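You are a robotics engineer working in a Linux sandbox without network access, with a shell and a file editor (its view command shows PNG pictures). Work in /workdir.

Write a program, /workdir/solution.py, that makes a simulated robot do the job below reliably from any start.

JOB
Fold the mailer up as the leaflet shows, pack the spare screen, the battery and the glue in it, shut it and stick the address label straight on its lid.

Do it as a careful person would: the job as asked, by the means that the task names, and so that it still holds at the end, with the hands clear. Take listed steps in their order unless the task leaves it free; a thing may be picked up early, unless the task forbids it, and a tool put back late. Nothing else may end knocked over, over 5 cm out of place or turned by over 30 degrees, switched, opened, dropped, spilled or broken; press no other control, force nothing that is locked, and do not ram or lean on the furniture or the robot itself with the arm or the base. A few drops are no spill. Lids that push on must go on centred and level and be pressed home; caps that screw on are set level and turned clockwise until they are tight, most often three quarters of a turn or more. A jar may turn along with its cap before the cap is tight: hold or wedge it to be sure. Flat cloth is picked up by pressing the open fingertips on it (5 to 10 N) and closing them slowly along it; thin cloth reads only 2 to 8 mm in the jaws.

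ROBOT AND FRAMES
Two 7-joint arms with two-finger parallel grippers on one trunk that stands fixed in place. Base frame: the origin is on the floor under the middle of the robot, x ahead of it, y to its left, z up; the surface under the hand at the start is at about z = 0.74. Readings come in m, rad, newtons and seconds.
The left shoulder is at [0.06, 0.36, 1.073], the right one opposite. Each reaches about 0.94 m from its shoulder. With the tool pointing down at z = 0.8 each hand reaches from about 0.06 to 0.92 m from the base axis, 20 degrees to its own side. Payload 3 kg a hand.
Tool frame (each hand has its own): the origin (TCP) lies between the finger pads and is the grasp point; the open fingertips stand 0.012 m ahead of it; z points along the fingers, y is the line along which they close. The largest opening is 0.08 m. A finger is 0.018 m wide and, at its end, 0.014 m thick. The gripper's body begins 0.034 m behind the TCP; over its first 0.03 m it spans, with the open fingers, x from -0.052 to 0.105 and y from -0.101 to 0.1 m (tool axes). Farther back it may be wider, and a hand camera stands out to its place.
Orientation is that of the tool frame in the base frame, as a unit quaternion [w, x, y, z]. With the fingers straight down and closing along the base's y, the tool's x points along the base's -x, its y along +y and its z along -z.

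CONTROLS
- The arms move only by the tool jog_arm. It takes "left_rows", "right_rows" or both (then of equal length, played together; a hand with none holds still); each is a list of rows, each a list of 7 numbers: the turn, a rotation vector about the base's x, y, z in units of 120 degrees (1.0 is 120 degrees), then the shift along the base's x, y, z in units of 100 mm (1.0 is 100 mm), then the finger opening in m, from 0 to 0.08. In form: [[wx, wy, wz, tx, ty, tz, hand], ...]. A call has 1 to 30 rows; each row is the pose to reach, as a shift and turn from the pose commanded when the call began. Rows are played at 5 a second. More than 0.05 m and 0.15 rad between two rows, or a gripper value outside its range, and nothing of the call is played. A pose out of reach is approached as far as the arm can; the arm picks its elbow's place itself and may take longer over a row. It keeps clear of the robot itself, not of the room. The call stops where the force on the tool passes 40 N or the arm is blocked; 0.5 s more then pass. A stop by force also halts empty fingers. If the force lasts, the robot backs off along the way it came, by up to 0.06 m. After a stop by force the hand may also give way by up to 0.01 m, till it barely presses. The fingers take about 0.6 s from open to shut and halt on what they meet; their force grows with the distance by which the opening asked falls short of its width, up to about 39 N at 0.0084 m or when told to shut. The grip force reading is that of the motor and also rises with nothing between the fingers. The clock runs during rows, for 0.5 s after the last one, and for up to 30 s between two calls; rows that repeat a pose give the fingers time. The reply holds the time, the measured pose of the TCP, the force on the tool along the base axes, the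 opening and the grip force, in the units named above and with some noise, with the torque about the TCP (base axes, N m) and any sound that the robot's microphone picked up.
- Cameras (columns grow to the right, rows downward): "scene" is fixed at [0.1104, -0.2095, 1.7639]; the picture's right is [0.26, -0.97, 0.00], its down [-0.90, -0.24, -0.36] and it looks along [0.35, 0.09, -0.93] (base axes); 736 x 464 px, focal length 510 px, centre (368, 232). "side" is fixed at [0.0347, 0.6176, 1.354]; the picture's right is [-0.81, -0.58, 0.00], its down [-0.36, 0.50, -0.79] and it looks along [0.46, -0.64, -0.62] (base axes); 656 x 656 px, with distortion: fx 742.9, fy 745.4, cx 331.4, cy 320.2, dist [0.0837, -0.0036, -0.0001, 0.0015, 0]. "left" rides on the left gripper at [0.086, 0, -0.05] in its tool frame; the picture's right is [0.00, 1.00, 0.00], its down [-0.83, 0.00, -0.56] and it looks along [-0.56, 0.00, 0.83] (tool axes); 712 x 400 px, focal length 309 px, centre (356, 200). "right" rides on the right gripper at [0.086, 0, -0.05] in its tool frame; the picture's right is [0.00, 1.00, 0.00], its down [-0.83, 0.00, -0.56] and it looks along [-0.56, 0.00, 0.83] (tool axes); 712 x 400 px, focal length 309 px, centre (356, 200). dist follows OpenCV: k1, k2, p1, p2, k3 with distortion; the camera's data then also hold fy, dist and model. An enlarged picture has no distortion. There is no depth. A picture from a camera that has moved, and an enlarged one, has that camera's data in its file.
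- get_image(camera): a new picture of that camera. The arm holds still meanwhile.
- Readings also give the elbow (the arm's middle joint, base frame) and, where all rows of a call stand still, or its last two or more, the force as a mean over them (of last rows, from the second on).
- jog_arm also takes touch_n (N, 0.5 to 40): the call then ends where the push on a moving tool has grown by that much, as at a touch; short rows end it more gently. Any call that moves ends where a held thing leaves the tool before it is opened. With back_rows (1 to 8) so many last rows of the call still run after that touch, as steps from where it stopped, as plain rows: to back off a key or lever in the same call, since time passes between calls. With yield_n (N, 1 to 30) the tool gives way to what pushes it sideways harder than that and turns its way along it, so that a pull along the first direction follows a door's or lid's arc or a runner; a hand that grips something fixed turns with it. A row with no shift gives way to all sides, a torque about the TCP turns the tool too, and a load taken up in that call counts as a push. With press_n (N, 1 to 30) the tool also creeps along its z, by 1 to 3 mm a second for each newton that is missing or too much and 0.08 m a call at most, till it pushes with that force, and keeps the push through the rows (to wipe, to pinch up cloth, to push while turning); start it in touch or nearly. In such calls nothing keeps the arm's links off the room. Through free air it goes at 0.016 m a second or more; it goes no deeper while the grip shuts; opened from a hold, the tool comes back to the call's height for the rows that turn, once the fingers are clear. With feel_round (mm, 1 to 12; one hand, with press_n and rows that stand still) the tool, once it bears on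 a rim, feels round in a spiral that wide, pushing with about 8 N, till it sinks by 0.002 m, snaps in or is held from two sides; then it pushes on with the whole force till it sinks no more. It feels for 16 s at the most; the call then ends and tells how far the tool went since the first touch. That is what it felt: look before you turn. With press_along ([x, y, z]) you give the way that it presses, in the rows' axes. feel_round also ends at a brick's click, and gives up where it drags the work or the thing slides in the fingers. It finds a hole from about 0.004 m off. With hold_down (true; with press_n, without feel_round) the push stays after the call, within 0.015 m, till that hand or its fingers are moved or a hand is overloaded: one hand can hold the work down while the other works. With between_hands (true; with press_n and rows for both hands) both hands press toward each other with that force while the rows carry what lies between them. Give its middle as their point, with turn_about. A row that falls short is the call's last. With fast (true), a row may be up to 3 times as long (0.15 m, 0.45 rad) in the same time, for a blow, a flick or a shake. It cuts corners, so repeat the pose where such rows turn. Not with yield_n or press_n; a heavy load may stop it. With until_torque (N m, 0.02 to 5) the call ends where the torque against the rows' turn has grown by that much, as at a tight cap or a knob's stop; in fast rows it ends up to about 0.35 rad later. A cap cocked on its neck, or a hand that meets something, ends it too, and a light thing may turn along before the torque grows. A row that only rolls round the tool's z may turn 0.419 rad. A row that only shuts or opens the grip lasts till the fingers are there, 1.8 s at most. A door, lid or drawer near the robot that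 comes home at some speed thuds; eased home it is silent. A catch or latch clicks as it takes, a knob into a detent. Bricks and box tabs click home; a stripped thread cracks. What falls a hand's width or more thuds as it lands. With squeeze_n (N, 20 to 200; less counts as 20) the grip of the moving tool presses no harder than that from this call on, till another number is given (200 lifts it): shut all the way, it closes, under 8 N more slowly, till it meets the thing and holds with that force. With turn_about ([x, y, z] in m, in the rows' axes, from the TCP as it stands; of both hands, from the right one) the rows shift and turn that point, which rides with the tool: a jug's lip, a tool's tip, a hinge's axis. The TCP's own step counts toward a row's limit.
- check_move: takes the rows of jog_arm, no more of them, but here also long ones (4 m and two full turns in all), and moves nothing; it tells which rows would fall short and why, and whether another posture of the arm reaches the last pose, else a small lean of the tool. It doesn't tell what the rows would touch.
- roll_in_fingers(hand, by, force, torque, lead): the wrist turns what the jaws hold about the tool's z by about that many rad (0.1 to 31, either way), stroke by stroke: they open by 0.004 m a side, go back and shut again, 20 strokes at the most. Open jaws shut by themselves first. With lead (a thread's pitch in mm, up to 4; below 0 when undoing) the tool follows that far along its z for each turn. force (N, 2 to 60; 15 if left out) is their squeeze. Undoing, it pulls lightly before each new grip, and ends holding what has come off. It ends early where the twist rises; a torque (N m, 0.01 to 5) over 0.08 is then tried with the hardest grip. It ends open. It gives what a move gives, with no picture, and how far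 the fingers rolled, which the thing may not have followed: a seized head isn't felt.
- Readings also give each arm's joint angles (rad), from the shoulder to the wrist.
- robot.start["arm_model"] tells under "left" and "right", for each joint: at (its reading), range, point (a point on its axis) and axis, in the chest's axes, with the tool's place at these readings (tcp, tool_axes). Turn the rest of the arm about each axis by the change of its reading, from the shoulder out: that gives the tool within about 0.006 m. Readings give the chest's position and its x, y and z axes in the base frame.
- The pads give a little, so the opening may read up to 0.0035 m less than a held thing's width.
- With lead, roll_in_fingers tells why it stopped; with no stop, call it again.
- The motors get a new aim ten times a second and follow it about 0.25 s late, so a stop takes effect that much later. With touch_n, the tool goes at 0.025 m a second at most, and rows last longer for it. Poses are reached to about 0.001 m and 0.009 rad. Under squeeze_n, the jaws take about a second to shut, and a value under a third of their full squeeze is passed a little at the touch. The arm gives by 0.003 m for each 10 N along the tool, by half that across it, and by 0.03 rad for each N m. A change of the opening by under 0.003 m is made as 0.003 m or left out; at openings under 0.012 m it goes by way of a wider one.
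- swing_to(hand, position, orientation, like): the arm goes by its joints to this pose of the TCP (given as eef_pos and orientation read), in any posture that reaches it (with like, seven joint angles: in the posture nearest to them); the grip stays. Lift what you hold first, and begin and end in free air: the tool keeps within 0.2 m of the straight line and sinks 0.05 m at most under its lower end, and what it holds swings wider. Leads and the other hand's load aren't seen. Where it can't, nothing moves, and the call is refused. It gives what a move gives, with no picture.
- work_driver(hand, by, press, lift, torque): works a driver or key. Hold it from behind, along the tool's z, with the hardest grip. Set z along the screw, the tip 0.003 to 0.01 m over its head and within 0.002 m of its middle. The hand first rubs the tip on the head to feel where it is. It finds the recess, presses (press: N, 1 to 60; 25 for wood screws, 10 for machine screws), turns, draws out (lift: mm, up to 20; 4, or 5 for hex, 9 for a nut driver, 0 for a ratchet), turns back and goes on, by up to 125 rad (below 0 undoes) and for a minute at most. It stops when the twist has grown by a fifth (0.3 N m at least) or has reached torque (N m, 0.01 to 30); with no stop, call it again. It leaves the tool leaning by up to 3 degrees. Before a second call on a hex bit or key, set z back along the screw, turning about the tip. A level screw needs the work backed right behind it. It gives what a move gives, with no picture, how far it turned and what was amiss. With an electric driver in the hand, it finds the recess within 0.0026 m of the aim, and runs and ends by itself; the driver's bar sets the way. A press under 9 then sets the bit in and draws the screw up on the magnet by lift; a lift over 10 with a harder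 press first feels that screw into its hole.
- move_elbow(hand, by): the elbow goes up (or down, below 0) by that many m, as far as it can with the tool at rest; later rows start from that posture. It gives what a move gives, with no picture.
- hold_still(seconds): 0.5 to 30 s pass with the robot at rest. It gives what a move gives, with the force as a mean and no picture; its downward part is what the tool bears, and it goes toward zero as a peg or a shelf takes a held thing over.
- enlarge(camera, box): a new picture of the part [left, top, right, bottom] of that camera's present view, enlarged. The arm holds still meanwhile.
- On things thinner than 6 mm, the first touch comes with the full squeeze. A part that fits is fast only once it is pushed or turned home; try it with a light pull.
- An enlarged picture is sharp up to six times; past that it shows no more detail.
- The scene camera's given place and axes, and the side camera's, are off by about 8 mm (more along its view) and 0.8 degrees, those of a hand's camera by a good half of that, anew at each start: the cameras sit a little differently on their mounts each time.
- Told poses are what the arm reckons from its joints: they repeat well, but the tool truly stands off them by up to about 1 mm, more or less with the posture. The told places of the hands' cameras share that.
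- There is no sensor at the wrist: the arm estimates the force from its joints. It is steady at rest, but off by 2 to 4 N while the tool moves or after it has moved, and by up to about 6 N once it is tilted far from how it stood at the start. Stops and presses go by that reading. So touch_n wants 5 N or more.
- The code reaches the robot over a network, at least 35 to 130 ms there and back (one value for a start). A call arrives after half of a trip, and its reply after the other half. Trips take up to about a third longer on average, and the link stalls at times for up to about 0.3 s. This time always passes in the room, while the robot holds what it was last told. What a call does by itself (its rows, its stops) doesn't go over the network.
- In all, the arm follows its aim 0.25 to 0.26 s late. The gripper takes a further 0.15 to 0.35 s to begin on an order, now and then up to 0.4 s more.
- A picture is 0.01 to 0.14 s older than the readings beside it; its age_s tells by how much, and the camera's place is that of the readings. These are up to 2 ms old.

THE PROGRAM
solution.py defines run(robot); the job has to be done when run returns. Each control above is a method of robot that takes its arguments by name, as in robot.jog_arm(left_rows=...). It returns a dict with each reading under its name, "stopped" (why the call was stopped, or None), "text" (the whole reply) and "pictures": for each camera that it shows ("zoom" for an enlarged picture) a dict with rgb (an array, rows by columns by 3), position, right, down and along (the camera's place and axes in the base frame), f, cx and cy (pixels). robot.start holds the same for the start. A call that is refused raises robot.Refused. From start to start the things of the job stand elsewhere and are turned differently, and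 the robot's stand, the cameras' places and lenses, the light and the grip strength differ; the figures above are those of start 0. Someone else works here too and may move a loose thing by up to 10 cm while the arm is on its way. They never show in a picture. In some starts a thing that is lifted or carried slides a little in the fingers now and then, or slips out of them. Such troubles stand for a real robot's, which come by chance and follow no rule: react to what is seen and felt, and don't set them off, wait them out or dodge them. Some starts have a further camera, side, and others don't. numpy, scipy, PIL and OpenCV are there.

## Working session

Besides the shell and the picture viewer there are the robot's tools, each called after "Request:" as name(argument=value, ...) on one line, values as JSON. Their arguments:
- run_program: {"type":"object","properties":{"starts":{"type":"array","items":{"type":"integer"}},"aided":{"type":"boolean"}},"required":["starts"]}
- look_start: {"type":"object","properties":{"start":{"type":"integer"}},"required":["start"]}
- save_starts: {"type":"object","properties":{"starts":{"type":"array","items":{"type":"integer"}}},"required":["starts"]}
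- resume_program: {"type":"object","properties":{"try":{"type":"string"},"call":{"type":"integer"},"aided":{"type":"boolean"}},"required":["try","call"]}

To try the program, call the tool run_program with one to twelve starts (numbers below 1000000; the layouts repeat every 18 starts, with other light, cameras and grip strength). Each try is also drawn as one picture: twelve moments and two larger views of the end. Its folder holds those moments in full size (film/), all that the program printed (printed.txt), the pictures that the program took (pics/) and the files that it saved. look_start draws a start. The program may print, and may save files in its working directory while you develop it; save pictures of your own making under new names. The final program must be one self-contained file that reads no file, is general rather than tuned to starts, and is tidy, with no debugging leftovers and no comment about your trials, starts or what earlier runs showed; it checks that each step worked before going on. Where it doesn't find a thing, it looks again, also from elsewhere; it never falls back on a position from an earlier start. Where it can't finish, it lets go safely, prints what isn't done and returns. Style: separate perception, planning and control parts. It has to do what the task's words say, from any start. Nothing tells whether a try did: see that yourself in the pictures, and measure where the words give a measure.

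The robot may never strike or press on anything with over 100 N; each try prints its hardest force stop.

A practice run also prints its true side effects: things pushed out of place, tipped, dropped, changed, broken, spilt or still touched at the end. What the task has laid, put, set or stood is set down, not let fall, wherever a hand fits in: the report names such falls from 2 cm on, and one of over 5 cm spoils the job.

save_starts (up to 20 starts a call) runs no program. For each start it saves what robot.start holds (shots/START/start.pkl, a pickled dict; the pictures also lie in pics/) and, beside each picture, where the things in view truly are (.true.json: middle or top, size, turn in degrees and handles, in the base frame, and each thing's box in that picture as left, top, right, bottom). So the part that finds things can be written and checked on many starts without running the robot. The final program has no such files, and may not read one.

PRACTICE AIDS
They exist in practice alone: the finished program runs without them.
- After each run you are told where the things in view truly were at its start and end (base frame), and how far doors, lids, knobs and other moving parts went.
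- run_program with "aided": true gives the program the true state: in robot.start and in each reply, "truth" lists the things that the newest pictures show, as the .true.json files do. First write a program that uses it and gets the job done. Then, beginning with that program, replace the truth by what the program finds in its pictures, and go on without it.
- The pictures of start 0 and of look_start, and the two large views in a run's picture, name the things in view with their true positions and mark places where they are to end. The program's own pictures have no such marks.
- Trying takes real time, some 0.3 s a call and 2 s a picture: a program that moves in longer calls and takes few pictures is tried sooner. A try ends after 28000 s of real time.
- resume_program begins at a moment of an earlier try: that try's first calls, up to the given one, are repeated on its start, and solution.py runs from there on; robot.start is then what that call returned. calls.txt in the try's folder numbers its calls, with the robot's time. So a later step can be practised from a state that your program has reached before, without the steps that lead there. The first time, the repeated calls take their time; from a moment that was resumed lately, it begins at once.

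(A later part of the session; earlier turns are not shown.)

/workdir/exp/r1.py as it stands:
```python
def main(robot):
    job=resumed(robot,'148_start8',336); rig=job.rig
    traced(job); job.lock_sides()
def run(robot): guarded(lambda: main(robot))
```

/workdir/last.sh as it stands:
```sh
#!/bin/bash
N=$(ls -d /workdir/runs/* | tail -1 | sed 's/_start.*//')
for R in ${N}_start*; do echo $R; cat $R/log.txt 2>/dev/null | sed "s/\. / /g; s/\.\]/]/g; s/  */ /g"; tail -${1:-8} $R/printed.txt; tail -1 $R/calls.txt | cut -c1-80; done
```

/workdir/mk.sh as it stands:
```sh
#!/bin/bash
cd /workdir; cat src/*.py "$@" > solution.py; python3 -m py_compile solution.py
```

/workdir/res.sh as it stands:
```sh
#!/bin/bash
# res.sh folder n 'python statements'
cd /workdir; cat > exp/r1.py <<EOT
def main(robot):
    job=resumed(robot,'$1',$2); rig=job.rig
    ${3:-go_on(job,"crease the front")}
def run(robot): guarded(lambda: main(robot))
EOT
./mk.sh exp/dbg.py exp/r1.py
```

```bash
cd /workdir; tail -12 runs/158_start8/log.txt; tail -25 runs/158_start8/calls.txt | cut -c1-200; ls runs/158_start8/pics | tail -14; grep -n -A12 "#453 look" runs/158_start0/log.txt | cut -c1-220; ls runs/158_start0/pics | sed -n '1,3p'
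```

```text
#323 press_lining_home right
  #328 heard: click
rim 88/92
#338 press_lining_home left
  #344 heard: click
  #345 STOP stopped in row 1 (left hand): the held thing left the tool; the commanded pose is now the measured one
rim 88/91
#364 look 409,20,-90 s0.91 err 1,-0,-0 F=91 B=89 LID=4(3) Low=90(90) Ltop=90(88) Liw=90(91) Lbe=95(89) Row=90(90) Rtop=90(87) Riw=90(92) Rfe=95(89) Rbe=95(89) |F30
#364 fold_tuck
#384 look 410,20,-90 s0.94 err 2,-1,-0 LID=-67(-65) T=60(62) Lbe=95(89) Rfe=95(89) Rbe=95(89) |F18
#384 fold_wing left
#413 withdraw
391 855.3 s jog_arm
392 857.7 s jog_arm
393 860.1 s jog_arm
394 863.2 s swing_to
395 866.5 s swing_to
396 868.5 s jog_arm
397 868.5 s get_image
398 868.6 s get_image
399 870.8 s jog_arm
400 870.9 s get_image
401 871.0 s get_image
402 877.1 s jog_arm
403 877.2 s get_image
404 877.3 s get_image
405 880.2 s jog_arm
406 880.3 s get_image
407 880.4 s get_image
408 887.2 s jog_arm
409 887.3 s get_image
410 887.4 s get_image
411 889.7 s jog_arm
412 889.8 s get_image
413 889.9 s get_image
414 895.1 s jog_arm
415 897.1 s jog_arm
456_right.json
456_right.png
458_left.json
458_left.png
459_right.json
459_right.png
461_left.json
461_left.png
462_right.json
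462_right.png
464_left.json
464_left.png
465_right.json
465_right.png
53:#453 look 472,15,-92 s0.93 err 0,-1,-1 Rfe=97(89) Rbe=95(89) Rwing=98(94) |F18 in 0.00,0.00,0.00
54-#453 pack spare screen
55-located #459 spare screen moved 3 err [0. 4. 1.]
56-  #461 STOP stopped in row 2 (left hand): the force on the tool changed by as much as was asked; the commanded pose now lies on the row's line
57-located #467 spare screen moved 2 err [ 0.  4. -0.]
58-  #469 STOP stopped in row 2 (left hand): the force on the tool changed by as much as was asked; the commanded pose now lies on the row's line
59-located #475 spare screen moved 6 err [-1.  5.  1.]
60-  #476 STOP stopped in row 2 (left hand): the force on the tool passed its limit at 40 N (the readings are from after the stop); the commanded
61-#476 withdraw
62-#488 look 473,15,-92 s0.93 err 1,-1,-1 Rfe=97(89) Rbe=95(89) Rwing=99(94) |F31 in 0.00,0.00,0.00
63-#488 pack spare screen
64-located #494 spare screen moved 1 err [-0.  4. -0.]
65-  #496 STOP stopped in row 3 (left hand): the force on the tool changed by as much as was asked; the commanded pose now lies on the row's line
000_left.json
000_left.png
000_right.json
```

View /workdir/runs/158_start8/film.png

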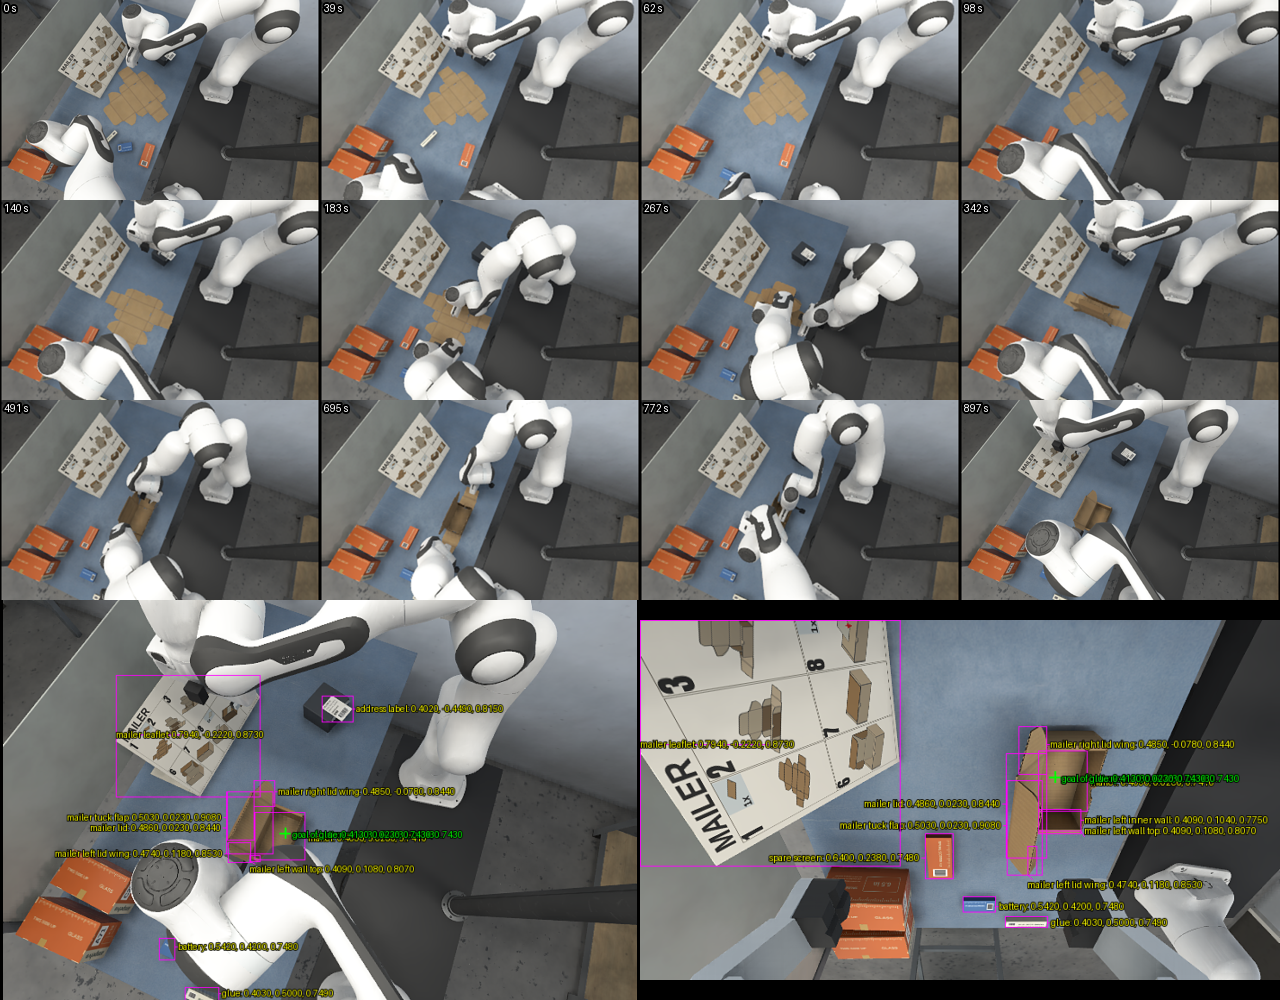

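```bash
cd /workdir; ./res.sh 158_start8 384 "stepwise(job); job.fold_wing('left')"; sed -n 380,392p runs/158_start8/calls.txt
```

```text
380 813.0 s get_image
381 815.2 s jog_arm
382 815.3 s get_image
383 815.4 s get_image
384 818.3 s jog_arm
385 822.8 s jog_arm
386 824.4 s jog_arm
387 831.0 s jog_arm
388 831.8 s jog_arm
389 836.5 s jog_arm
390 852.1 s hold_still
391 855.3 s jog_arm
392 857.7 s jog_arm
```

Request:
resume_program(try="158_start8", call=384, aided=true)

```text
start 8: the program ran to its end; ended at 880 s after 45 calls; force stops 0; side effects: none; picture: runs/159_start8/film.png
truly, at the start (base frame, m): mailer middle [0.467, -0.15, 0.741], turned -29.0 degrees; spare screen middle [0.279, 0.196, 0.748], turned 94.0 degrees; mailer inside top [0.469, -0.147, 0.743], turned -29.0 degrees; battery middle [0.417, 0.206, 0.748], turned 31.0 degrees; glue middle [0.527, 0.197, 0.749], turned -110.0 degrees; address label middle [0.402, -0.449, 0.815], turned -104.0 degrees; mailer right front ear middle [0.522, -0.271, 0.741], turned to -0.0 degrees (shut 90.0, open 0.0); mailer front wall middle [0.428, -0.222, 0.741], turned to 0.0 degrees (shut 90.0, open 0.0); mailer right outer wall middle [0.573, -0.208, 0.741], turned to -0.0 degrees (shut 90.0, open 0.0); mailer tuck flap middle [0.58, 0.058, 0.741], turned to -0.0 degrees (shut 90.0, open 0.0); sealed ampelvo carton middle [0.817, 0.335, 0.791], turned -92.0 degrees; mailer right wall top middle [0.604, -0.225, 0.741], turned to -0.0 degrees (shut 90.0, open 0.0); mailer right inner wall middle [0.635, -0.242, 0.741], turned to -0.0 degrees (shut 90.0, open 0.0); mailer right back ear middle [0.598, -0.131, 0.741], turned to 0.0 degrees (shut 90.0, open 0.0); mailer back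 wall middle [0.506, -0.079, 0.741], turned to -0.0 degrees (shut 90.0, open 0.0); label feeder middle [0.442, -0.459, 0.777], turned -104.0 degrees
truly, at the end (base frame, m): mailer middle [0.41, 0.022, 0.741], turned -90.0 degrees; spare screen middle [0.64, 0.238, 0.748], turned 90.0 degrees; mailer inside top [0.414, 0.022, 0.743], turned -90.0 degrees; battery middle [0.542, 0.42, 0.748], turned -180.0 degrees; glue middle [0.403, 0.5, 0.749], turned 0.0 degrees; address label middle [0.402, -0.449, 0.815], turned -104.0 degrees; mailer right wall top middle [0.41, -0.063, 0.806], turned to 90.6 degrees (shut 90.0, open 0.0); mailer right inner wall middle [0.41, -0.06, 0.775], turned to 88.8 degrees (shut 90.0, open 0.0); mailer right outer wall middle [0.41, -0.067, 0.774], turned to 89.6 degrees (shut 90.0, open 0.0); mailer right front ear middle [0.382, -0.063, 0.772], turned to 89.4 degrees (shut 90.0, open 0.0); mailer right back ear middle [0.437, -0.063, 0.773], turned to 89.4 degrees (shut 90.0, open 0.0); mailer right lid wing middle [0.502, -0.079, 0.826], turned to 0.0 degrees (shut 90.0, open 0.0); mailer left lid wing middle [0.492, 0.097, 0.848], turned to 93.9 degrees (shut 90.0, open 0.0); mailer front wall middle [0.361, 0.022, 0.774], turned to 90.1 degrees (shut 90.0, open 0.0); mailer back wall middle [0.459, 0.022, 0.774], turned to 89.6 degrees (shut 90.0, open 0.0); mailer lid middle [0.502, 0.022, 0.827], turned to -64.7 degrees (shut 90.0, open 0.0)
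truly, parts that move: mailer right front ear turns from 90 (shut) to 0 (open) degrees: -0 at the start, -48.7 to 153.9 on the way, 89.4 at the end; mailer front wall turns from 90 (shut) to 0 (open) degrees: 0 at the start, 0 to 150.7 on the way, 90.1 at the end; mailer right outer wall turns from 90 (shut) to 0 (open) degrees: -0 at the start, -0.1 to 90.5 on the way, 89.6 at the end; mailer tuck flap turns from 90 (shut) to 0 (open) degrees: -0 at the start, -0 to 104.9 on the way, 61.5 at the end; mailer right wall top turns from 90 (shut) to 0 (open) degrees: -0 at the start, -1 to 91.8 on the way, 90.6 at the end; mailer right inner wall turns from 90 (shut) to 0 (open) degrees: -0 at the start, -0 to 134.7 on the way, 88.8 at the end; mailer right back ear turns from 90 (shut) to 0 (open) degrees: 0 at the start, -42.9 to 151.4 on the way, 89.4 at the end; mailer back wall turns from 90 (shut) to 0 (open) degrees: -0 at the start, -0 to 151.8 on the way, 89.6 at the end
```

```bash
cd /workdir; ./last.sh | cut -c1-200
```

```text
/workdir/runs/159_start8
#385 fold_wing left
#386 r[145 -36 200] F~90 B~89 box[-1 -2 1]y0t0 T=62 Rtop=89 Rfe=89 Row=90 Riw=91 Rbe=89 F=90 LID=-65 B=90 
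#387 r[ 85 -16 110] F~90 B~89 box[-1 -2 1]y0t0 T=62 Rtop=89 Rfe=89 Row=90 Riw=91 Rbe=89 F=90 LID=-65 B=90 
#388 r[ 85 -16 30] F~90 B~89 box[-1 -2 1]y0t0 Rtop=89 Liw=91 Rfe=89 Row=90 Riw=91 Rbe=89 F=90 LID=-65 B=90 
#389 r[ 85 -16 18] F~89 B~90 re[-1 0 6]F[-0 -3 16]o18.4g0 box[-1 -1 1]y0t0 Rtop=90 Liw=91 Rfe=90 Row=90 Riw=91 Rbe=90 F=90 LID=-65 B=90 
#390 r[ 85 -16 18] F~89 B~90 re[-0 0 6]F[ 1 -3 18]o9.7g4 box[-1 -1 2]y0t0 Rtop=90 Liw=91 Rfe=90 Row=90 Riw=90 Rbe=90 F=90 LID=-65 B=90 
#391 l[167 104 159] F~89 B~90 re[-1 0 6]F[ 1 -2 18]o9.7g4 box[-1 -1 2]y0t0 Rtop=90 Rfe=90 Row=90 Riw=90 Rbe=89 F=90 LID=-65 B=90 
#392 l[157 114 59] F~89 B~90 re[-1 0 6]F[ 1 -2 18]o9.7g3 box[-1 -1 2]y0t0 Rtop=90 Lbe=89 Rfe=89 Row=90 Riw=90 Rbe=89 F=90 B=90 
#393 l[117 114 59] F~89 B~90 re[-1 1 6]F[ 0 -2 17]o9.7g3 box[-1 -1 2]y0t0 Rtop=90 Lbe=89 Rfe=89 Row=90 Riw=90 Rbe=89 F=90 B=90 
#394 l[117 110 70] F~89 B~90 re[-1 1 6]F[ 1 -2 18]o9.7g3 box[-1 -1 2]y0t0 Ltop=88 Rtop=90 Lbe=89 Rfe=89 Row=90 Riw=90 Rbe=89 F=90 B=90 
#395 l[119 106 78] F~89 B~90 re[-1 1 6]F[ 1 -2 18]o9.7g3 box[-1 -1 2]y0t0 Ltop=88 Rtop=90 Lbe=89 Rfe=90 Row=90 Riw=90 Rbe=90 F=90 B=90 
#396 l[119 103 86] F~89 B~90 re[-1 1 6]F[ 1 -2 18]o9.7g4 box[-1 -1 3]y0t1 Lwing=4 Ltop=88 Rtop=90 Lbe=89 Rfe=90 Row=90 Riw=90 Rbe=90 F=90 B=90 
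#397 l[118 99 94] F~90 B~89 re[-1 1 6]F[ 1 -1 16]o9.7g4 box[-1 -1 3]y0t1 Lwing=8 Ltop=88 Rtop=90 Lbe=89 Rfe=90 Row=90 Riw=90 Rbe=90 F=90 B=90 
#398 l[116 97 100] F~90 B~89 re[-1 1 6]F[ 2 -2 18]o9.7g3 box[-1 -1 3]y0t1 Lwing=11 Ltop=88 Rtop=91 Lbe=89 Rfe=90 Row=90 Riw=90 Rbe=90 F=90 B=90 
#399 l[114 94 105] F~90 B~88 re[-0 0 6]F[ 3 -2 18]o9.7g3 box[-1 -1 4]y0t2 Lwing=15 Ltop=88 Rtop=91 Lbe=89 Rfe=90 Row=90 Riw=90 Rbe=90 F=90 B=90 
#400 l[111 92 110] F~89 B~89 re[-0 0 6]F[ 3 -2 18]o9.7g3 box[-1 0 4]y0t2 Lwing=21 Ltop=88 Rtop=91 Lbe=89 Rfe=90 Row=90 Riw=90 Rbe=90 F=90 B=90 
#401 l[106 91 114] F~89 B~88 re[-0 1 6]F[ 2 -1 16]o9.7g3 box[-1 0 4]y0t2 Lwing=28 Ltop=88 Rtop=91 Lbe=89 Rfe=90 Row=90 Riw=90 Rbe=90 F=90 B=90 
#402 l[101 89 118] F~91 B~87 re[0 1 6]F[ 4 -2 18]o9.7g3 box[-1 0 5]y-1t2 Lwing=32 Ltop=88 Rtop=91 Lbe=89 Rfe=90 Row=90 Riw=89 Rbe=90 F=90 B=90 
#403 l[ 96 87 122] F~90 B~86 re[1 1 6]F[ 6 -3 19]o10.0g4 box[0 1 5]y-1t3 Lwing=39 Ltop=88 Rtop=92 Lbe=89 Rfe=90 Row=90 Riw=89 Rbe=90 F=90 B=90 
#404 l[ 90 87 123] F~90 B~87 re[0 1 6]F[ 5 -2 18]o10.0g4 box[0 2 5]y-2t2 Lwing=55 Ltop=88 Rtop=92 Lbe=89 Rfe=90 Row=90 Riw=89 Rbe=90 F=90 B=90 
#405 l[ 84 86 125] F~90 B~87 re[0 1 6]F[ 4 -2 18]o10.0g5 box[-1 2 5]y-2t2 Lwing=70 Ltop=88 Rtop=92 Lbe=89 Rfe=90 Row=90 Riw=89 Rbe=90 F=90 LID=-46 
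#406 l[ 78 86 125] F~90 B~87 re[0 1 6]F[ 3 -2 18]o10.0g5 box[-1 2 5]y-2t2 Lwing=85 Ltop=88 Rtop=92 Lbe=89 Rfe=90 Row=90 Riw=89 Rbe=90 F=90 LID=-47 
#407 l[ 71 86 125] F~90 B~89 re[-0 1 6]F[ 3 -2 18]o10.0g5 box[-1 2 5]y-2t2 Lwing=98 Ltop=88 T=62 Rtop=92 Rfe=90 Row=90 Riw=89 Rbe=90 F=90 LID=-58 
#408 l[ 65 87 124] F~90 B~89 re[-0 1 6]F[ 3 -1 18]o10.0g5 box[-1 2 4]y-2t2 Lwing=108 Ltop=88 T=62 Rtop=92 Rfe=90 Row=90 Riw=89 Rbe=90 F=90 LID=-62 
#409 l[ 60 87 122] F~90 B~89 re[-0 1 6]F[ 2 -2 18]o10.0g5 box[-1 2 4]y-2t2 Lwing=114 Ltop=88 T=62 Rtop=92 Rfe=90 Row=90 Riw=89 Rbe=90 F=90 LID=-64 
#410 l[ 55 88 119] F~90 B~89 re[-0 1 6]F[ 3 -2 18]o10.0g5 box[-1 2 4]y-2t2 Lwing=124 Ltop=88 T=62 Rtop=92 Rfe=90 Row=90 Riw=89 Rbe=90 F=90 LID=-64 
#411 l[ 51 89 117] F~90 B~89 re[-0 1 6]F[ 2 -1 18]o10.0g5 box[-1 2 4]y-2t2 Lwing=135 Ltop=88 T=62 Rtop=92 Rfe=90 Row=90 Riw=89 Rbe=90 F=90 LID=-64 
#412 l[ 48 91 114] F~90 B~89 re[-0 1 6]F[ 3 -2 18]o10.0g4 box[-1 2 4]y-2t2 Lwing=144 Ltop=88 T=62 Rtop=92 Rfe=90 Row=90 Riw=89 Rbe=90 F=90 LID=-66 
#413 l[ 45 92 111] F~90 B~89 re[-0 1 6]F[ 3 -2 19]o10.0g5 box[-1 2 4]y-2t2 Lwing=151 Ltop=88 T=62 Rtop=92 Rfe=90 Row=90 Riw=89 Rbe=90 F=90 LID=-67 
#414 l[ 42 94 107] F~90 B~89 re[-0 1 6]F[ 2 -1 18]o10.0g5 box[-1 2 3]y-2t1 Lwing=159 Ltop=88 T=62 Rtop=92 Rfe=89 Row=90 Riw=89 Rbe=89 F=90 LID=-68 
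#416 l[ 46 91 112] F~90 B~88 re[-1 1 6]F[ 0 -0 18]o10.0g5 box[-1 2 3]y-2t1 Lwing=146 Ltop=88 T=62 Rtop=92 Rfe=89 Row=90 Riw=89 Rbe=89 F=90 LID=-68 
#417 l[ 50 90 116] F~90 B~88 re[-1 1 6]F[-0 -0 18]o10.0g5 box[-1 2 3]y-2t1 Lwing=135 Ltop=88 T=62 Rtop=92 Rfe=89 Row=90 Riw=89 Rbe=89 F=90 LID=-68 
#418 l[ 54 89 119] F~90 B~88 re[-1 1 6]F[ 0 -0 17]o10.0g5 box[-1 2 3]y-2t1 Lwing=124 Ltop=88 T=62 Rtop=92 Rfe=89 Row=90 Riw=89 Rbe=89 F=90 LID=-68 
#419 l[ 60 87 122] F~90 B~88 re[-1 1 6]F[ 0 -1 18]o10.0g4 box[-1 2 3]y-2t1 Lwing=115 Ltop=88 T=62 Rtop=92 Rfe=89 Row=90 Riw=89 Rbe=89 F=90 LID=-67 
#420 l[ 66 86 124] F~90 B~88 re[-1 1 6]F[ 1 -0 18]o10.0g5 box[-1 2 3]y-2t1 Lwing=107 Ltop=88 T=62 Rtop=92 Rfe=89 Row=90 Riw=89 Rbe=89 F=90 LID=-66 
#421 l[ 74 86 125] F~88 B~90 re[-1 1 6]F[ 1 -0 18]o10.0g4 box[-1 2 3]y-1t1 Lwing=98 Ltop=88 T=62 Rtop=92 Rfe=89 Row=90 Riw=89 Rbe=89 F=90 LID=-65 
#422 l[ 83 86 126] F~88 B~90 re[-1 1 6]F[ 0 -0 18]o10.0g4 box[-2 2 3]y-1t1 Lwing=94 Ltop=88 Rtop=92 Rfe=89 Row=90 Riw=89 Rbe=89 F=90 LID=-65 B=90 
#423 l[ 90 87 123] F~88 B~89 re[-1 1 6]F[ 0 -0 18]o10.0g4 box[-2 2 3]y-1t1 Lwing=94 Ltop=88 Rtop=92 Lbe=89 Rfe=89 Row=90 Riw=89 Rbe=89 F=90 B=90 
#424 l[ 97 88 121] F~88 B~89 re[-1 1 6]F[ 0 -1 18]o9.7g4 box[-2 2 3]y-1t1 Lwing=94 Ltop=88 Rtop=92 Lbe=89 Rfe=89 Row=90 Riw=89 Rbe=89 F=90 B=90 
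#425 l[104 90 116] F~90 B~87 re[-1 1 6]F[-0 -0 18]o9.7g4 box[-2 1 3]y-1t1 Lwing=94 Ltop=88 Rtop=92 Lbe=89 Rfe=89 Row=90 Riw=89 Rbe=89 F=90 B=90 
#426 l[164 90 176] F~90 B~89 re[-1 1 6]F[-0 1 17]o9.7g4 box[-2 1 3]y-1t1 Lwing=94 Rtop=92 Rfe=89 Row=90 Riw=89 Rbe=89 F=90 LID=-65 B=90 
#427 r[ 85 -16 18] F~89 B~90 box[-2 0 1]y0t0 Lwing=94 Rtop=91 Rfe=89 Row=90 Riw=89 Rbe=89 F=90 LID=-65 B=90 
#428 r[ 85 -16 30] F~89 B~90 box[-2 0 1]y0t0 Lwing=94 Rtop=91 Rfe=89 Row=90 Riw=89 Rbe=89 F=90 LID=-65 B=90 
#429 r[ 85 -16 120] F~89 B~90 box[-2 0 1]y0t0 Lwing=94 Rtop=91 Rfe=89 Row=90 Riw=89 Rbe=89 F=90 LID=-65 B=90 
429 879.9 s jog_arm
```

```bash
cd /workdir; cat src/b_model.py; sed -n 1,200p src/a_geometry.py
```

```text
# ======================================================================================================
# Models of the things
# ======================================================================================================

class Part:
    """An upright prism. A panel of the mailer also hangs from a parent, by a crease through a point along an axis."""

    def __init__(self, corners, height, parent=None, crease=None, axis=None):
        self.corners, self.height = np.array(corners, float), height
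        self.parent, self.crease, self.axis = parent, crease, axis
        points, tangents = [], []
        for a, b in zip(self.corners, np.roll(self.corners, -1, axis=0)):
            count = int(norm(b - a) / 6) + 1
            points += [a + (b - a) * (k + 0.5) / count for k in range(count)]
            tangents += [unit(b - a)] * count
        self.edge, self.tangent = np.pad(points, ((0, 0), (0, 1))), np.pad(tangents, ((0, 0), (0, 1)))
        self.solid = np.array([(x, y, z) for z in (0, height) for x, y in self.corners])


CARD = 3.0


def blank_panels():
    def panel(corners, parent, crease, axis, flip=(1, 1)):
        return Part(np.array(corners) * flip, CARD, parent, vec(*crease, CARD / 2), vec(*axis, 0))

    panels = {
        'floor': Part(rectangle(-88, 88, -49, 49), CARD),
        'front': panel(rectangle(-86.5, 86.5, -113, -49), 'floor', (0, -49), (-1, 0)),
        'back': panel(rectangle(-86.5, 86.5, 49, 114), 'floor', (0, 49), (1, 0)),
        'lid': panel(rectangle(-78.5, 78.5, 114, 208.5), 'back', (0, 114), (1, 0)),
        'tuck': panel([(-73, 208.5), (73, 208.5), (73, 248), (67, 261), (52, 267.5), (-52, 267.5), (-67, 261),
                       (-73, 248)], 'lid', (0, 208.5), (1, 0))}
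    ear = [(85, 52.6), (126, 52.6), (130, 57), (130, 97), (106, 112), (85, 113)]
    lining = [(160.1, -47), (222.5, -43), (222.5, -9.5), (225.5, -9.5), (225.5, 9.5), (222.5, 9.5), (222.5, 43),
              (160.1, 47)]
    wing = [(77, 118), (90, 120), (105, 129), (120, 142), (134, 158), (134, 184), (77, 204)]
    for side, s in SIGN.items():
        for name, corners, parent, x, flip_y in (
                ('wall', rectangle(88.4, 153.1, -50.5, 50.5), 'floor', 88.4, 1),
                ('rim', rectangle(153.1, 160.1, -47.5, 47.5), side + ' wall', 153.1, 1),
                ('lining', lining, side + ' rim', 160.1, 1),
                ('front ear', ear, 'front', 85, -1),
                ('back ear', ear, 'back', 85, 1),
                ('wing', wing, 'lid', 77, 1)):
            panels[f'{side} {name}'] = panel(corners, parent, (x * s, 0), (0, -s), (s, flip_y))
    return panels


class Thing(dict):
    """Where a thing lies: its x, y, yaw and perhaps z, and the angles of its creases under the panels' names."""

    def __init__(self, parts, state):
        super().__init__({name: 0.0 for name, part in parts.items() if part.parent}, **state)
        self.parts = parts

    def but(self, changes):
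        return Thing(self.parts, {**self, **changes})

    def at(self, frame):
        return self.but(dict(x=frame.origin[0], y=frame.origin[1], yaw=frame.yaw))

    @property
    def frame(self):
        return Frame(self['x'], self['y'], self['yaw'])

    def placed(self):
        """The axes and the origin of every part, in the world."""
        places = {}
        for name, part in self.parts.items():
            if part.parent is None:
                places[name] = turn(EZ, self['yaw']), vec(self['x'], self['y'], self.get('z', 0))
            else:
                axes, origin = places[part.parent]
                folded = axes @ turn(part.axis, self[name])
                places[name] = folded, origin + (axes - folded) @ part.crease
        return places

    def spot(self, name, *point):
        axes, origin = self.placed()[name]
        return axes @ vec(*point) + origin

    def solids(self):
        return [self.parts[name].solid @ axes.T + origin for name, (axes, origin) in self.placed().items()]

    def outline(self):
        return np.vstack([self.parts[name].edge @ axes.T + origin for name, (axes, origin) in self.placed().items()])


def block(length, width, height, y=0.0):
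    return {'body': Part(rectangle(-length / 2, length / 2, y - width / 2, y + width / 2), height)}


def fingers(hand):
    """The corners of two solids that amply hold the fingers of a hand."""
    corners = np.array([(x, hand.opening / 2 + y, z) for x in (-14, 14) for y, z in ((-4, 4), (19, 4), (-4, -46), (34, -46))])
    return [hand.tip + (corners * (1, side, 1)) @ hand.axes.T for side in (1, -1)]


def side_angles(side, wall, rim, lining):
    return {side + ' wall': wall, side + ' rim': rim, side + ' lining': lining}


# A side wall is locked, or it has sprung back from there, or it has hardly been lifted.
SIDE_STATES = ((90, 90, 90), (43, 25, 45), (70, 60, 60), (20, 15, 35), (2, 5, 20), (0, 0, 8))
PANELS = blank_panels()
BLANK = Thing(PANELS, dict(x=0.0, y=0.0, yaw=0.0))
ITEM_SIZES = {'spare screen': (132, 58, 16), 'battery': (85, 48, 16), 'glue': (115, 24, 18)}
ITEM_COLOURS = {'spare screen': 'orange', 'battery': 'blue', 'glue': 'white'}
LABEL = block(60, 85, 0)
LABEL_END = block(60, 25, 0, y=30)
FEEDER_HEIGHT = 75
FEEDER = block(120, 118, FEEDER_HEIGHT, y=40)
"""Folds a mailer from its flat blank, packs it, shuts it and sticks the address label on its lid.

Lengths are in mm and angles in degrees. The world frame is the robot's base frame, raised to the table top.
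The mailer's frame lies in the middle of its floor, with x toward its right wall and y toward its back wall.
"""
import contextlib
import itertools
import re
from collections import namedtuple
from functools import partial

import cv2
import numpy as np
from scipy import ndimage, stats
from scipy.spatial.transform import Rotation

# ======================================================================================================
# Geometry
# ======================================================================================================

EX, EY, EZ = np.eye(3)
TABLE_TOP = np.array([0.0, 0.0, 0.74])
HANDS = ('left', 'right')
OTHER = {'left': 'right', 'right': 'left'}
SIGN = {'left': -1, 'right': 1}


class Trouble(Exception):
    """A step has gone wrong."""


def vec(*values):
    return np.array(values, float)


def sin(angle):
    return np.sin(np.radians(angle))


def cos(angle):
    return np.cos(np.radians(angle))


def norm(v):
    return float(np.linalg.norm(v))


def unit(v):
    return np.asarray(v, float) / norm(v)


def wrap(angle, period=360):
    return (angle + period / 2) % period - period / 2


def turn(axis, angle=1.0):
    """The rotation by angle * |axis| about axis."""
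    return cv2.Rodrigues(np.radians(angle * np.asarray(axis, float)))[0]


def turn_between(a, b):
    """The rotation vector that takes the axes a to the axes b."""
    return np.degrees(Rotation.from_matrix(b @ a.T).as_rotvec())


def heading(angle):
    return vec(cos(angle), sin(angle), 0)


def lean(toward, angle):
    return EZ * cos(angle) + unit(toward) * sin(angle)


def rectangle(x0, x1, y0, y1):
    return [(x0, y0), (x1, y0), (x1, y1), (x0, y1)]


class Pose(namedtuple('Pose', 'tip axes opening')):
    """A hand in the world: the point between its fingertips, its tool axes and its opening."""

    def moved(self, shift):
        return self._replace(tip=self.tip + shift)

    def opened(self, opening):
        return self._replace(opening=opening)


class Frame:
    """An upright frame on the table. Mirrored in x, it lets one routine serve either side of the mailer."""

    def __init__(self, x=0.0, y=0.0, yaw=0.0, mirror=1):
        self.origin, self.yaw = vec(x, y, 0), yaw
        self.axes = turn(EZ, yaw) @ np.diag([mirror, 1.0, 1.0])

    def side(self, hand):
        return Frame(*self.origin[:2], self.yaw, SIGN[hand])

    def point(self, p):
        return np.asarray(p, float) @ self.axes.T + self.origin

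    def local(self, p):
        return (np.asarray(p, float) - self.origin) @ self.axes

    def pose(self, tip, up, camera, opening):
        """up leads from the fingertips to the wrist, camera to the side on which the hand's camera rides."""
        z = -self.axes @ unit(up)
        x = self.axes @ camera
        x = unit(x - z * (x @ z))
        return Pose(self.point(tip), np.c_[x, np.cross(z, x), z], opening)

    def shift(self, pose, *by):
        return pose.moved(self.axes @ vec(*by))


WORLD = Frame()
```

```bash
cd /workdir; cat src/c_perception.py
```

```text
# ======================================================================================================
# Perception
# ======================================================================================================

def chroma(rgb):
    """How red against blue, how green against both and how bright each pixel is, in logarithms."""
    red, green, blue = np.log(cv2.GaussianBlur(rgb.astype(np.float32), (0, 0), 0.8) + 4).transpose(2, 0, 1)
    return np.dstack([red - blue, green - (red + blue) / 2, green])


def sample(image, pixels):
    flat = pixels.reshape(-1, pixels.shape[-2], 2).astype(np.float32)
    return cv2.remap(image.astype(np.float32), flat, None, cv2.INTER_LINEAR).reshape(pixels.shape[:-1])


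def fill_hull(canvas, pixels):
    return cv2.fillConvexPoly(canvas, cv2.convexHull(np.round(pixels * 8).astype(np.int32)), 1, shift=3)


class Camera:
    """What is learnt of a camera: how it is turned and shifted on its mount, and how it shows the table."""

    def __init__(self):
        self.mount = np.zeros(6)
        self.table_colour = None


class View:
    """A hand's picture, with its pixels sorted by colour. Colours are judged against that of the table."""

    def __init__(self, picture, camera, hand):
        self.camera, self.rgb = camera, picture['rgb']
        self.position = (np.array(picture['position']) - TABLE_TOP) * 1000
        self.axes = np.c_[picture['right'], picture['down'], picture['along']]
        self.focal, self.centre = picture['f'], vec(picture['cx'], picture['cy']) - 0.5
        colour = chroma(self.rgb)
        if camera.table_colour is None:
            camera.table_colour = self.commonest_colour(colour)
        red, green, bright = (colour - camera.table_colour).transpose(2, 0, 1)
        table = (red > -0.17) & (red < 0.13 + 0.3 * np.minimum(bright, 0)) & (abs(green) < 0.05)
        masks = {'table': table,
                 'card': (red > 0.5) & (red < 1.05) & (green > 0.015) & (bright > -1.2),
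                 'orange': (red > 0.8) & (green < 0.015),
                 'blue': red < -0.19,
                 'white': (abs(red - 0.3) < 0.17) & (bright > 0.2),
                 'dark': (red > -0.1) & (red < 0.45) & (bright < -0.35) & ~table,
                 'any': True}
        self.clear = self.cover(fingers(hand)) == 0
        self.masks = {name: mask & self.clear for name, mask in masks.items()}
        self.warmth = self.rgb[..., 0] - np.exp(camera.table_colour[0]) * self.rgb[..., 2]
        self.evidence = cv2.resize(self.masks['card'].astype(np.float32) - self.masks['table'], None, fx=0.5, fy=0.5,
                                   interpolation=cv2.INTER_AREA)

    def contrast(self, colour):
        """A level that falls at the edge of a thing of that colour, and what lies inside and outside that edge."""
        masks = self.masks
        if colour == 'paper':
            return self.rgb[..., 2], masks['white'], ~masks['white'] & self.clear
        inside = masks['card'] if colour == 'card' else ~masks['table'] & ~masks['card'] & self.clear
        return self.warmth * (-1 if colour == 'blue' else 1), inside, masks['table']

    def commonest_colour(self, colour):
        grid = np.array(list(itertools.product(np.arange(400, 750, 8), np.arange(-550, 550, 8), [0])))
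        pixels = np.round(self.project(grid)).astype(int)
        pixels = pixels[self.within(pixels)]
        seen = colour[pixels[:, 1], pixels[:, 0]]
        counts, bins = np.histogram(seen[:, 0], np.arange(-1.2, 0.1, 0.04))
        peak = bins[np.convolve(counts, [1, 2, 3, 2, 1], 'same').argmax()] + 0.02
        return np.median(seen[abs(seen[:, 0] - peak) < 0.15], axis=0)

    def project(self, points):
        mount = self.camera.mount
        local = ((points - self.position) @ self.axes - mount[3:]) @ turn(mount[:3])
        return self.centre + self.focal * local[..., :2] / np.maximum(local[..., 2:], 10)

    def within(self, pixels, margin=0):
        return ((pixels >= margin) & (pixels <= vec(*self.rgb.shape[1::-1]) - 1 - margin)).all(axis=-1)

    def cover(self, solids, scale=1.0):
        """The pixels that convex solids cover."""
        canvas = np.zeros([int(n * scale) for n in self.rgb.shape[:2]], np.uint8)
        for corners in solids:
            fill_hull(canvas, (self.project(corners) + 0.5) * scale - 0.5)
        return canvas


class TopView:
    """The views laid over one another, as seen from straight above on a level plane."""
    CELL = 3.0
    CORNER = vec(100, -850)
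    SHAPE = (320, 570)

    def __init__(self, views, height=0.0):
        self.points = np.dstack([*(np.indices(self.SHAPE) * self.CELL + self.CORNER[:, None, None]),
                                 np.full(self.SHAPE, height)])
        self.views = [(view, view.project(self.points)) for view in views]

    def seen(self, colour):
        """1 where any view shows that colour."""
        return np.max([sample(view.masks[colour], pixels) for view, pixels in self.views], axis=0)

    def cells(self, points):
        return (np.asarray(points)[..., :2] - self.CORNER) / self.CELL

    def draw(self, thing, canvas, cells):
        for corners in thing.solids():
            fill_hull(canvas, cells(corners)[:, ::-1])
        return canvas

    def match(self, parts, inside, around, yaws, allowed=None):
        """The place at which a shape covers the most of `inside` and has the most of `around` round it."""
        reach = max(norm(corner) for part in parts.values() for corner in part.corners)
        half = int(reach / self.CELL) + 7
        best = (-np.inf, None)
        for yaw in yaws:
            shape = self.draw(Thing(parts, dict(x=0, y=0, yaw=yaw)), np.zeros((2 * half + 1,) * 2, np.uint8),
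                              lambda points: points[:, :2] / self.CELL + half)
            distance = ndimage.distance_transform_edt(1 - shape)
            ring = (distance > 1.5) & (distance < 5)
            score = sum(cv2.filter2D(image, -1, (kernel / kernel.sum()).astype(np.float32), borderType=0)
                        for image, kernel in ((inside, shape), (around, ring))) / 2
            if allowed is not None:
                score[~allowed] = -np.inf
            cell = np.unravel_index(score.argmax(), score.shape)
            if score[cell] > best[0]:
                best = (score[cell], Thing(parts, dict(zip(('x', 'y', 'yaw'), (*self.points[cell][:2], yaw)))))
        return best


class Edges:
    """Points on the outline of a thing in a view, and where the picture has its edge near each of them."""

    def __init__(self, thing, view, colour, reach):
        self.view = view
        places = thing.placed()
        names = np.concatenate([[name] * len(part.edge) for name, part in thing.parts.items()] * 2)
        local = np.vstack([part.edge for part in thing.parts.values()] * 2)
        rise = np.concatenate([[part.height] * len(part.edge) for part in thing.parts.values()] * 2)[:, None] * EZ
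        tangent = np.vstack([part.tangent * way for way in (1, -1) for part in thing.parts.values()])
        self.names = names
        low, high, ahead = (self.pixels(places, points) for points in (local, local + rise, local + tangent))
        normal = (ahead - low) @ np.array([[0, -1], [1, 0]])
        normal /= np.linalg.norm(normal, axis=1, keepdims=True) + 1e-9
        upper = ((high - low) * normal).sum(axis=1, keepdims=True) > 0
        local, pixels = local + rise * upper, np.where(upper, high, low)
        covered = sample(view.cover(thing.solids(), 2.0), (self.across(pixels, normal, vec(1.3, 2.5, 4)) + 0.25) * 2)
        keep = (covered.max(axis=1) < 0.4) & view.within(pixels, 4)
        self.expected = int(keep.sum())
        offset, found = self.search(pixels[keep], normal[keep], colour, reach) if self.expected else ([], [])
        keep = np.flatnonzero(keep)[found]
        self.names, self.local, self.normal = names[keep], local[keep], normal[keep]
        self.target = pixels[keep] + normal[keep] * np.array(offset)[found, None]

    def pixels(self, places, local):
        points = np.zeros_like(local)
        for name, (axes, origin) in places.items():
            mine = self.names == name
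            points[mine] = local[mine] @ axes.T + origin
        return self.view.project(points)

    @staticmethod
    def across(pixels, normal, offsets):
        return pixels[:, None] + normal[:, None] * offsets[:, None]

    def search(self, pixels, normal, colour, reach):
        """Finds, along each normal, the step from the thing's colour to that of its ground."""
        offsets = np.arange(-reach - 3, reach + 3.1, 0.5)
        line = self.across(pixels, normal, offsets)
        level, inner, outer = (sample(image, line) for image in self.view.contrast(colour))
        fall = (level[:, 4:-8] - level[:, 8:-4]) * (inner[:, :-12] + inner[:, 3:-9] > 0.9) * (outer[:, 12:] > 0.5)
        best = (fall / (1 + (offsets[6:-6] / reach) ** 2)).argmax(axis=1)
        rows = np.arange(len(best))
        window = level[rows[:, None], best[:, None] + np.arange(13)]
        slope = np.maximum(window[:, :-1] - window[:, 1:], 0) ** 2 + 1e-9
        offset = offsets[best] + 0.25 + 0.5 * (slope @ np.arange(12)) / slope.sum(axis=1)
        return offset, fall[rows, best] > 4

    def misfit(self, places):
        return ((self.pixels(places, self.local) - self.target) * self.normal).sum(axis=1)


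def refine(thing, views, doubt, colour='card', cameras=(), reaches=(10, 6, 3, 3)):
    """Fits the outline of a thing to the views.

    doubt names the unknowns of the thing and tells how far off each may be. The mounts of the given cameras
    are fitted along with them. Returns the thing and the share of its outline that the pictures bear out.
    """
    keys = list(doubt)
    spread = vec(*doubt.values(), *[0.4, 0.4, 0.4, 4, 4, 4] * len(cameras))
    prior = vec(*[thing[key] for key in keys], *[0] * (6 * len(cameras)))
    values = np.concatenate([prior[:len(keys)], *[camera.mount for camera in cameras]])

    def apply(values):
        for camera, mount in zip(cameras, values[len(keys):].reshape(-1, 6)):
            camera.mount = mount.copy()
        return thing.but(dict(zip(keys, values)))

    def misfit(values):
        places = apply(values).placed()
        return np.concatenate([found.misfit(places) for found in edges])

    for reach in reaches:
        edges = [Edges(apply(values), view, colour, reach) for view in views]
        error = misfit(values)
        slopes = np.array([(misfit(values + step) - error) / 0.01 for step in np.eye(len(values)) * 0.01]).T
        change = np.zeros(len(values))
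        for _ in range(6):
            weights = 1 / (1 + ((error + slopes @ change) / (reach / 5)) ** 2) / (reach / 3) ** 2
            change = np.linalg.solve((slopes.T * weights) @ slopes + np.diag(spread ** -2),
                                     (prior - values) / spread ** 2 - (slopes.T * weights) @ error)
        values = values + change
    share = (abs(misfit(values)) < 1.5).sum() / max(1, sum(found.expected for found in edges))
    return apply(values), share


def find_blank(views):
    top = TopView(views, CARD)
    card, table = top.seen('card'), top.seen('table')
    score, blank = top.match(PANELS, card - table, table - card, range(-180, 180, 4))
    return blank if score > 0.6 else None


def filling(thing, views, colour):
    """The share of a thing's silhouettes that shows a colour."""
    covers = [(view, view.cover(thing.solids()) > 0) for view in views]
    return (sum(view.masks[colour][cover].sum() for view, cover in covers)
            / max(1, sum(view.clear[cover].sum() for view, cover in covers)))


def track(mailer, views, choices):
    """Finds the mailer again. Each of the choices lists the ways in which some of its creases may now stand."""
    unsure = {name for options in choices for option in options for name in option}

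    def merit(guess):
        solids = guess.solids()
        return (sum((view.cover(solids, 0.5) * view.evidence).sum() for view in views)
                - 0.2 * sum(abs(guess[name] - mailer[name]) for name in unsure))

    def shifts(guess, step):
        return [guess.but({key: guess[key] + way * step * scale}) for way in (1, -1)
                for key, scale in (('x', 1), ('y', 1), ('yaw', 0.4))]

    for best in [mailer] + shifts(mailer, 110):
        for steps in ((32, 16, 8, 4), (8, 4)):
            for step in steps:
                while (near := max([best] + shifts(best, step), key=merit)) is not best:
                    best = near
            for options in choices:
                best = max([best, *map(best.but, options)], key=merit)
        doubt = {name: 4 if name in unsure else 1.5 for name, part in PANELS.items()
                 if part.parent and (name in unsure or abs(best[name]) > 3)}
        best, _ = refine(best, views, dict(doubt, x=10, y=10, yaw=3), reaches=(8, 5, 3, 3))
        if filling(best, views, 'card') > 0.6 and filling(best, views, 'table') < 0.04:
            return best
    return None


def find_item(name, views, near=None):
    """Finds one of the things to be packed, anywhere on the table or within 150 mm of a place."""
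    length, width, height = ITEM_SIZES[name]
    colour, top = ITEM_COLOURS[name], TopView(views, height)
    own, table = top.seen(colour), top.seen('table')
    allowed = None if near is None else np.linalg.norm(top.points[..., :2] - near[:2], axis=2) < 150
    other = np.maximum(top.seen('card'), table * (1 - own / 2))
    score, item = top.match(block(length, width, height), own - other, other - own, range(0, 180, 6), allowed)
    if score < 0.4:
        return None
    return refine(item, views, dict(x=6, y=6, yaw=5), colour, reaches=(6, 4, 3))[0]


def find_label(views):
    """Finds the label on its feeder. Its free end points along the -y of its frame."""
    top = TopView(views, FEEDER_HEIGHT)
    white, dark, table = top.seen('white'), top.seen('dark'), top.seen('table')
    allowed = ndimage.uniform_filter(table, 80) > 0.4
    score, label = top.match(LABEL, white - table, dark - white, range(0, 180, 6), allowed)
    if score < 0.4:
        return None

    def darkness_behind(guess):
        points = guess.frame.point([(x, y, 0) for x in range(-45, 46, 9) for y in range(52, 90, 6)])
        return sample(dark - table, top.cells(points)[None, :, ::-1]).mean()

    label = max((label.but({'z': FEEDER_HEIGHT, 'yaw': label['yaw'] - half}) for half in (0, 180)), key=darkness_behind)
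    return refine(label, views, dict(x=6, y=6, yaw=5), 'paper', reaches=(6, 4, 3))[0]


def find_laid_label(parts, frame, height, views):
    """Finds the label, or a part of it, near the middle of the lid."""
    def fit(y):
        guess = Thing(parts, dict(z=height)).at(Frame(*frame.point((0, y, 0))[:2], frame.yaw))
        return refine(guess, views, dict(x=15, y=15, yaw=8), 'paper', reaches=(14, 8, 4, 3))

    label, share = max(map(fit, (0, -10, 10)), key=lambda result: result[1])
    return label if share > 0.3 and filling(label, views, 'white') > 0.5 else None


class Table:
    """The front and left edges of the table, and the fixed things that stand on it."""

    def __init__(self, views, loose, feeder):
        self.top = top = TopView(views)
        covered = self.distance_from(loose) < 15
        bare = ndimage.binary_opening(top.seen('table') > 0.5, iterations=2)
        patches, _ = ndimage.label(bare | covered)
        bare &= patches == np.bincount(patches[patches > 0]).argmax()
        x, y = top.points[..., 0], top.points[..., 1]
        front = self.edge(x, y, bare & (abs(y) < 450), covered)
        left = self.edge(-y.T[::-1], x.T[::-1], (bare & (front > 20) & (front < 350)).T[::-1], covered.T[::-1])
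        self.inward = np.minimum(front, left[::-1].T)
        blocked = ndimage.binary_opening((self.inward > 15) & ~bare & ~covered & (top.seen('any') > 0.5), iterations=4)
        self.free = self.signed_distance(blocked | (self.distance_from([feeder]) < 0))

    @staticmethod
    def edge(depth, along, bare, covered):
        """How far each cell lies behind the line at which the bare table begins, going down the columns."""
        columns = np.flatnonzero(bare.any(axis=0))
        first = bare[:, columns].argmax(axis=0)
        plain = ~covered[np.maximum(first - 3, 0), columns]
        cells = first[plain], columns[plain]
        slope, offset = stats.siegelslopes(depth[cells], along[cells])
        return depth - offset - slope * along

    def signed_distance(self, mask):
        return (ndimage.distance_transform_edt(~mask) - ndimage.distance_transform_edt(mask)) * self.top.CELL

    def distance_from(self, things):
        """A chart of the distance from the things."""
        canvas = np.zeros(self.top.SHAPE, np.uint8)
        for thing in things:
            self.top.draw(thing, canvas, self.top.cells)
        return self.signed_distance(canvas > 0)

    def read(self, chart, points):
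        return ndimage.map_coordinates(chart, self.top.cells(points).T, order=1, mode='nearest').min()

    def room(self, points):
        """The least distance of the points from a fixed thing."""
        return self.read(self.free, points)

    def support(self, points):
        """The least distance by which the points lie inside the table's edge."""
        return self.read(self.inward, points)
```

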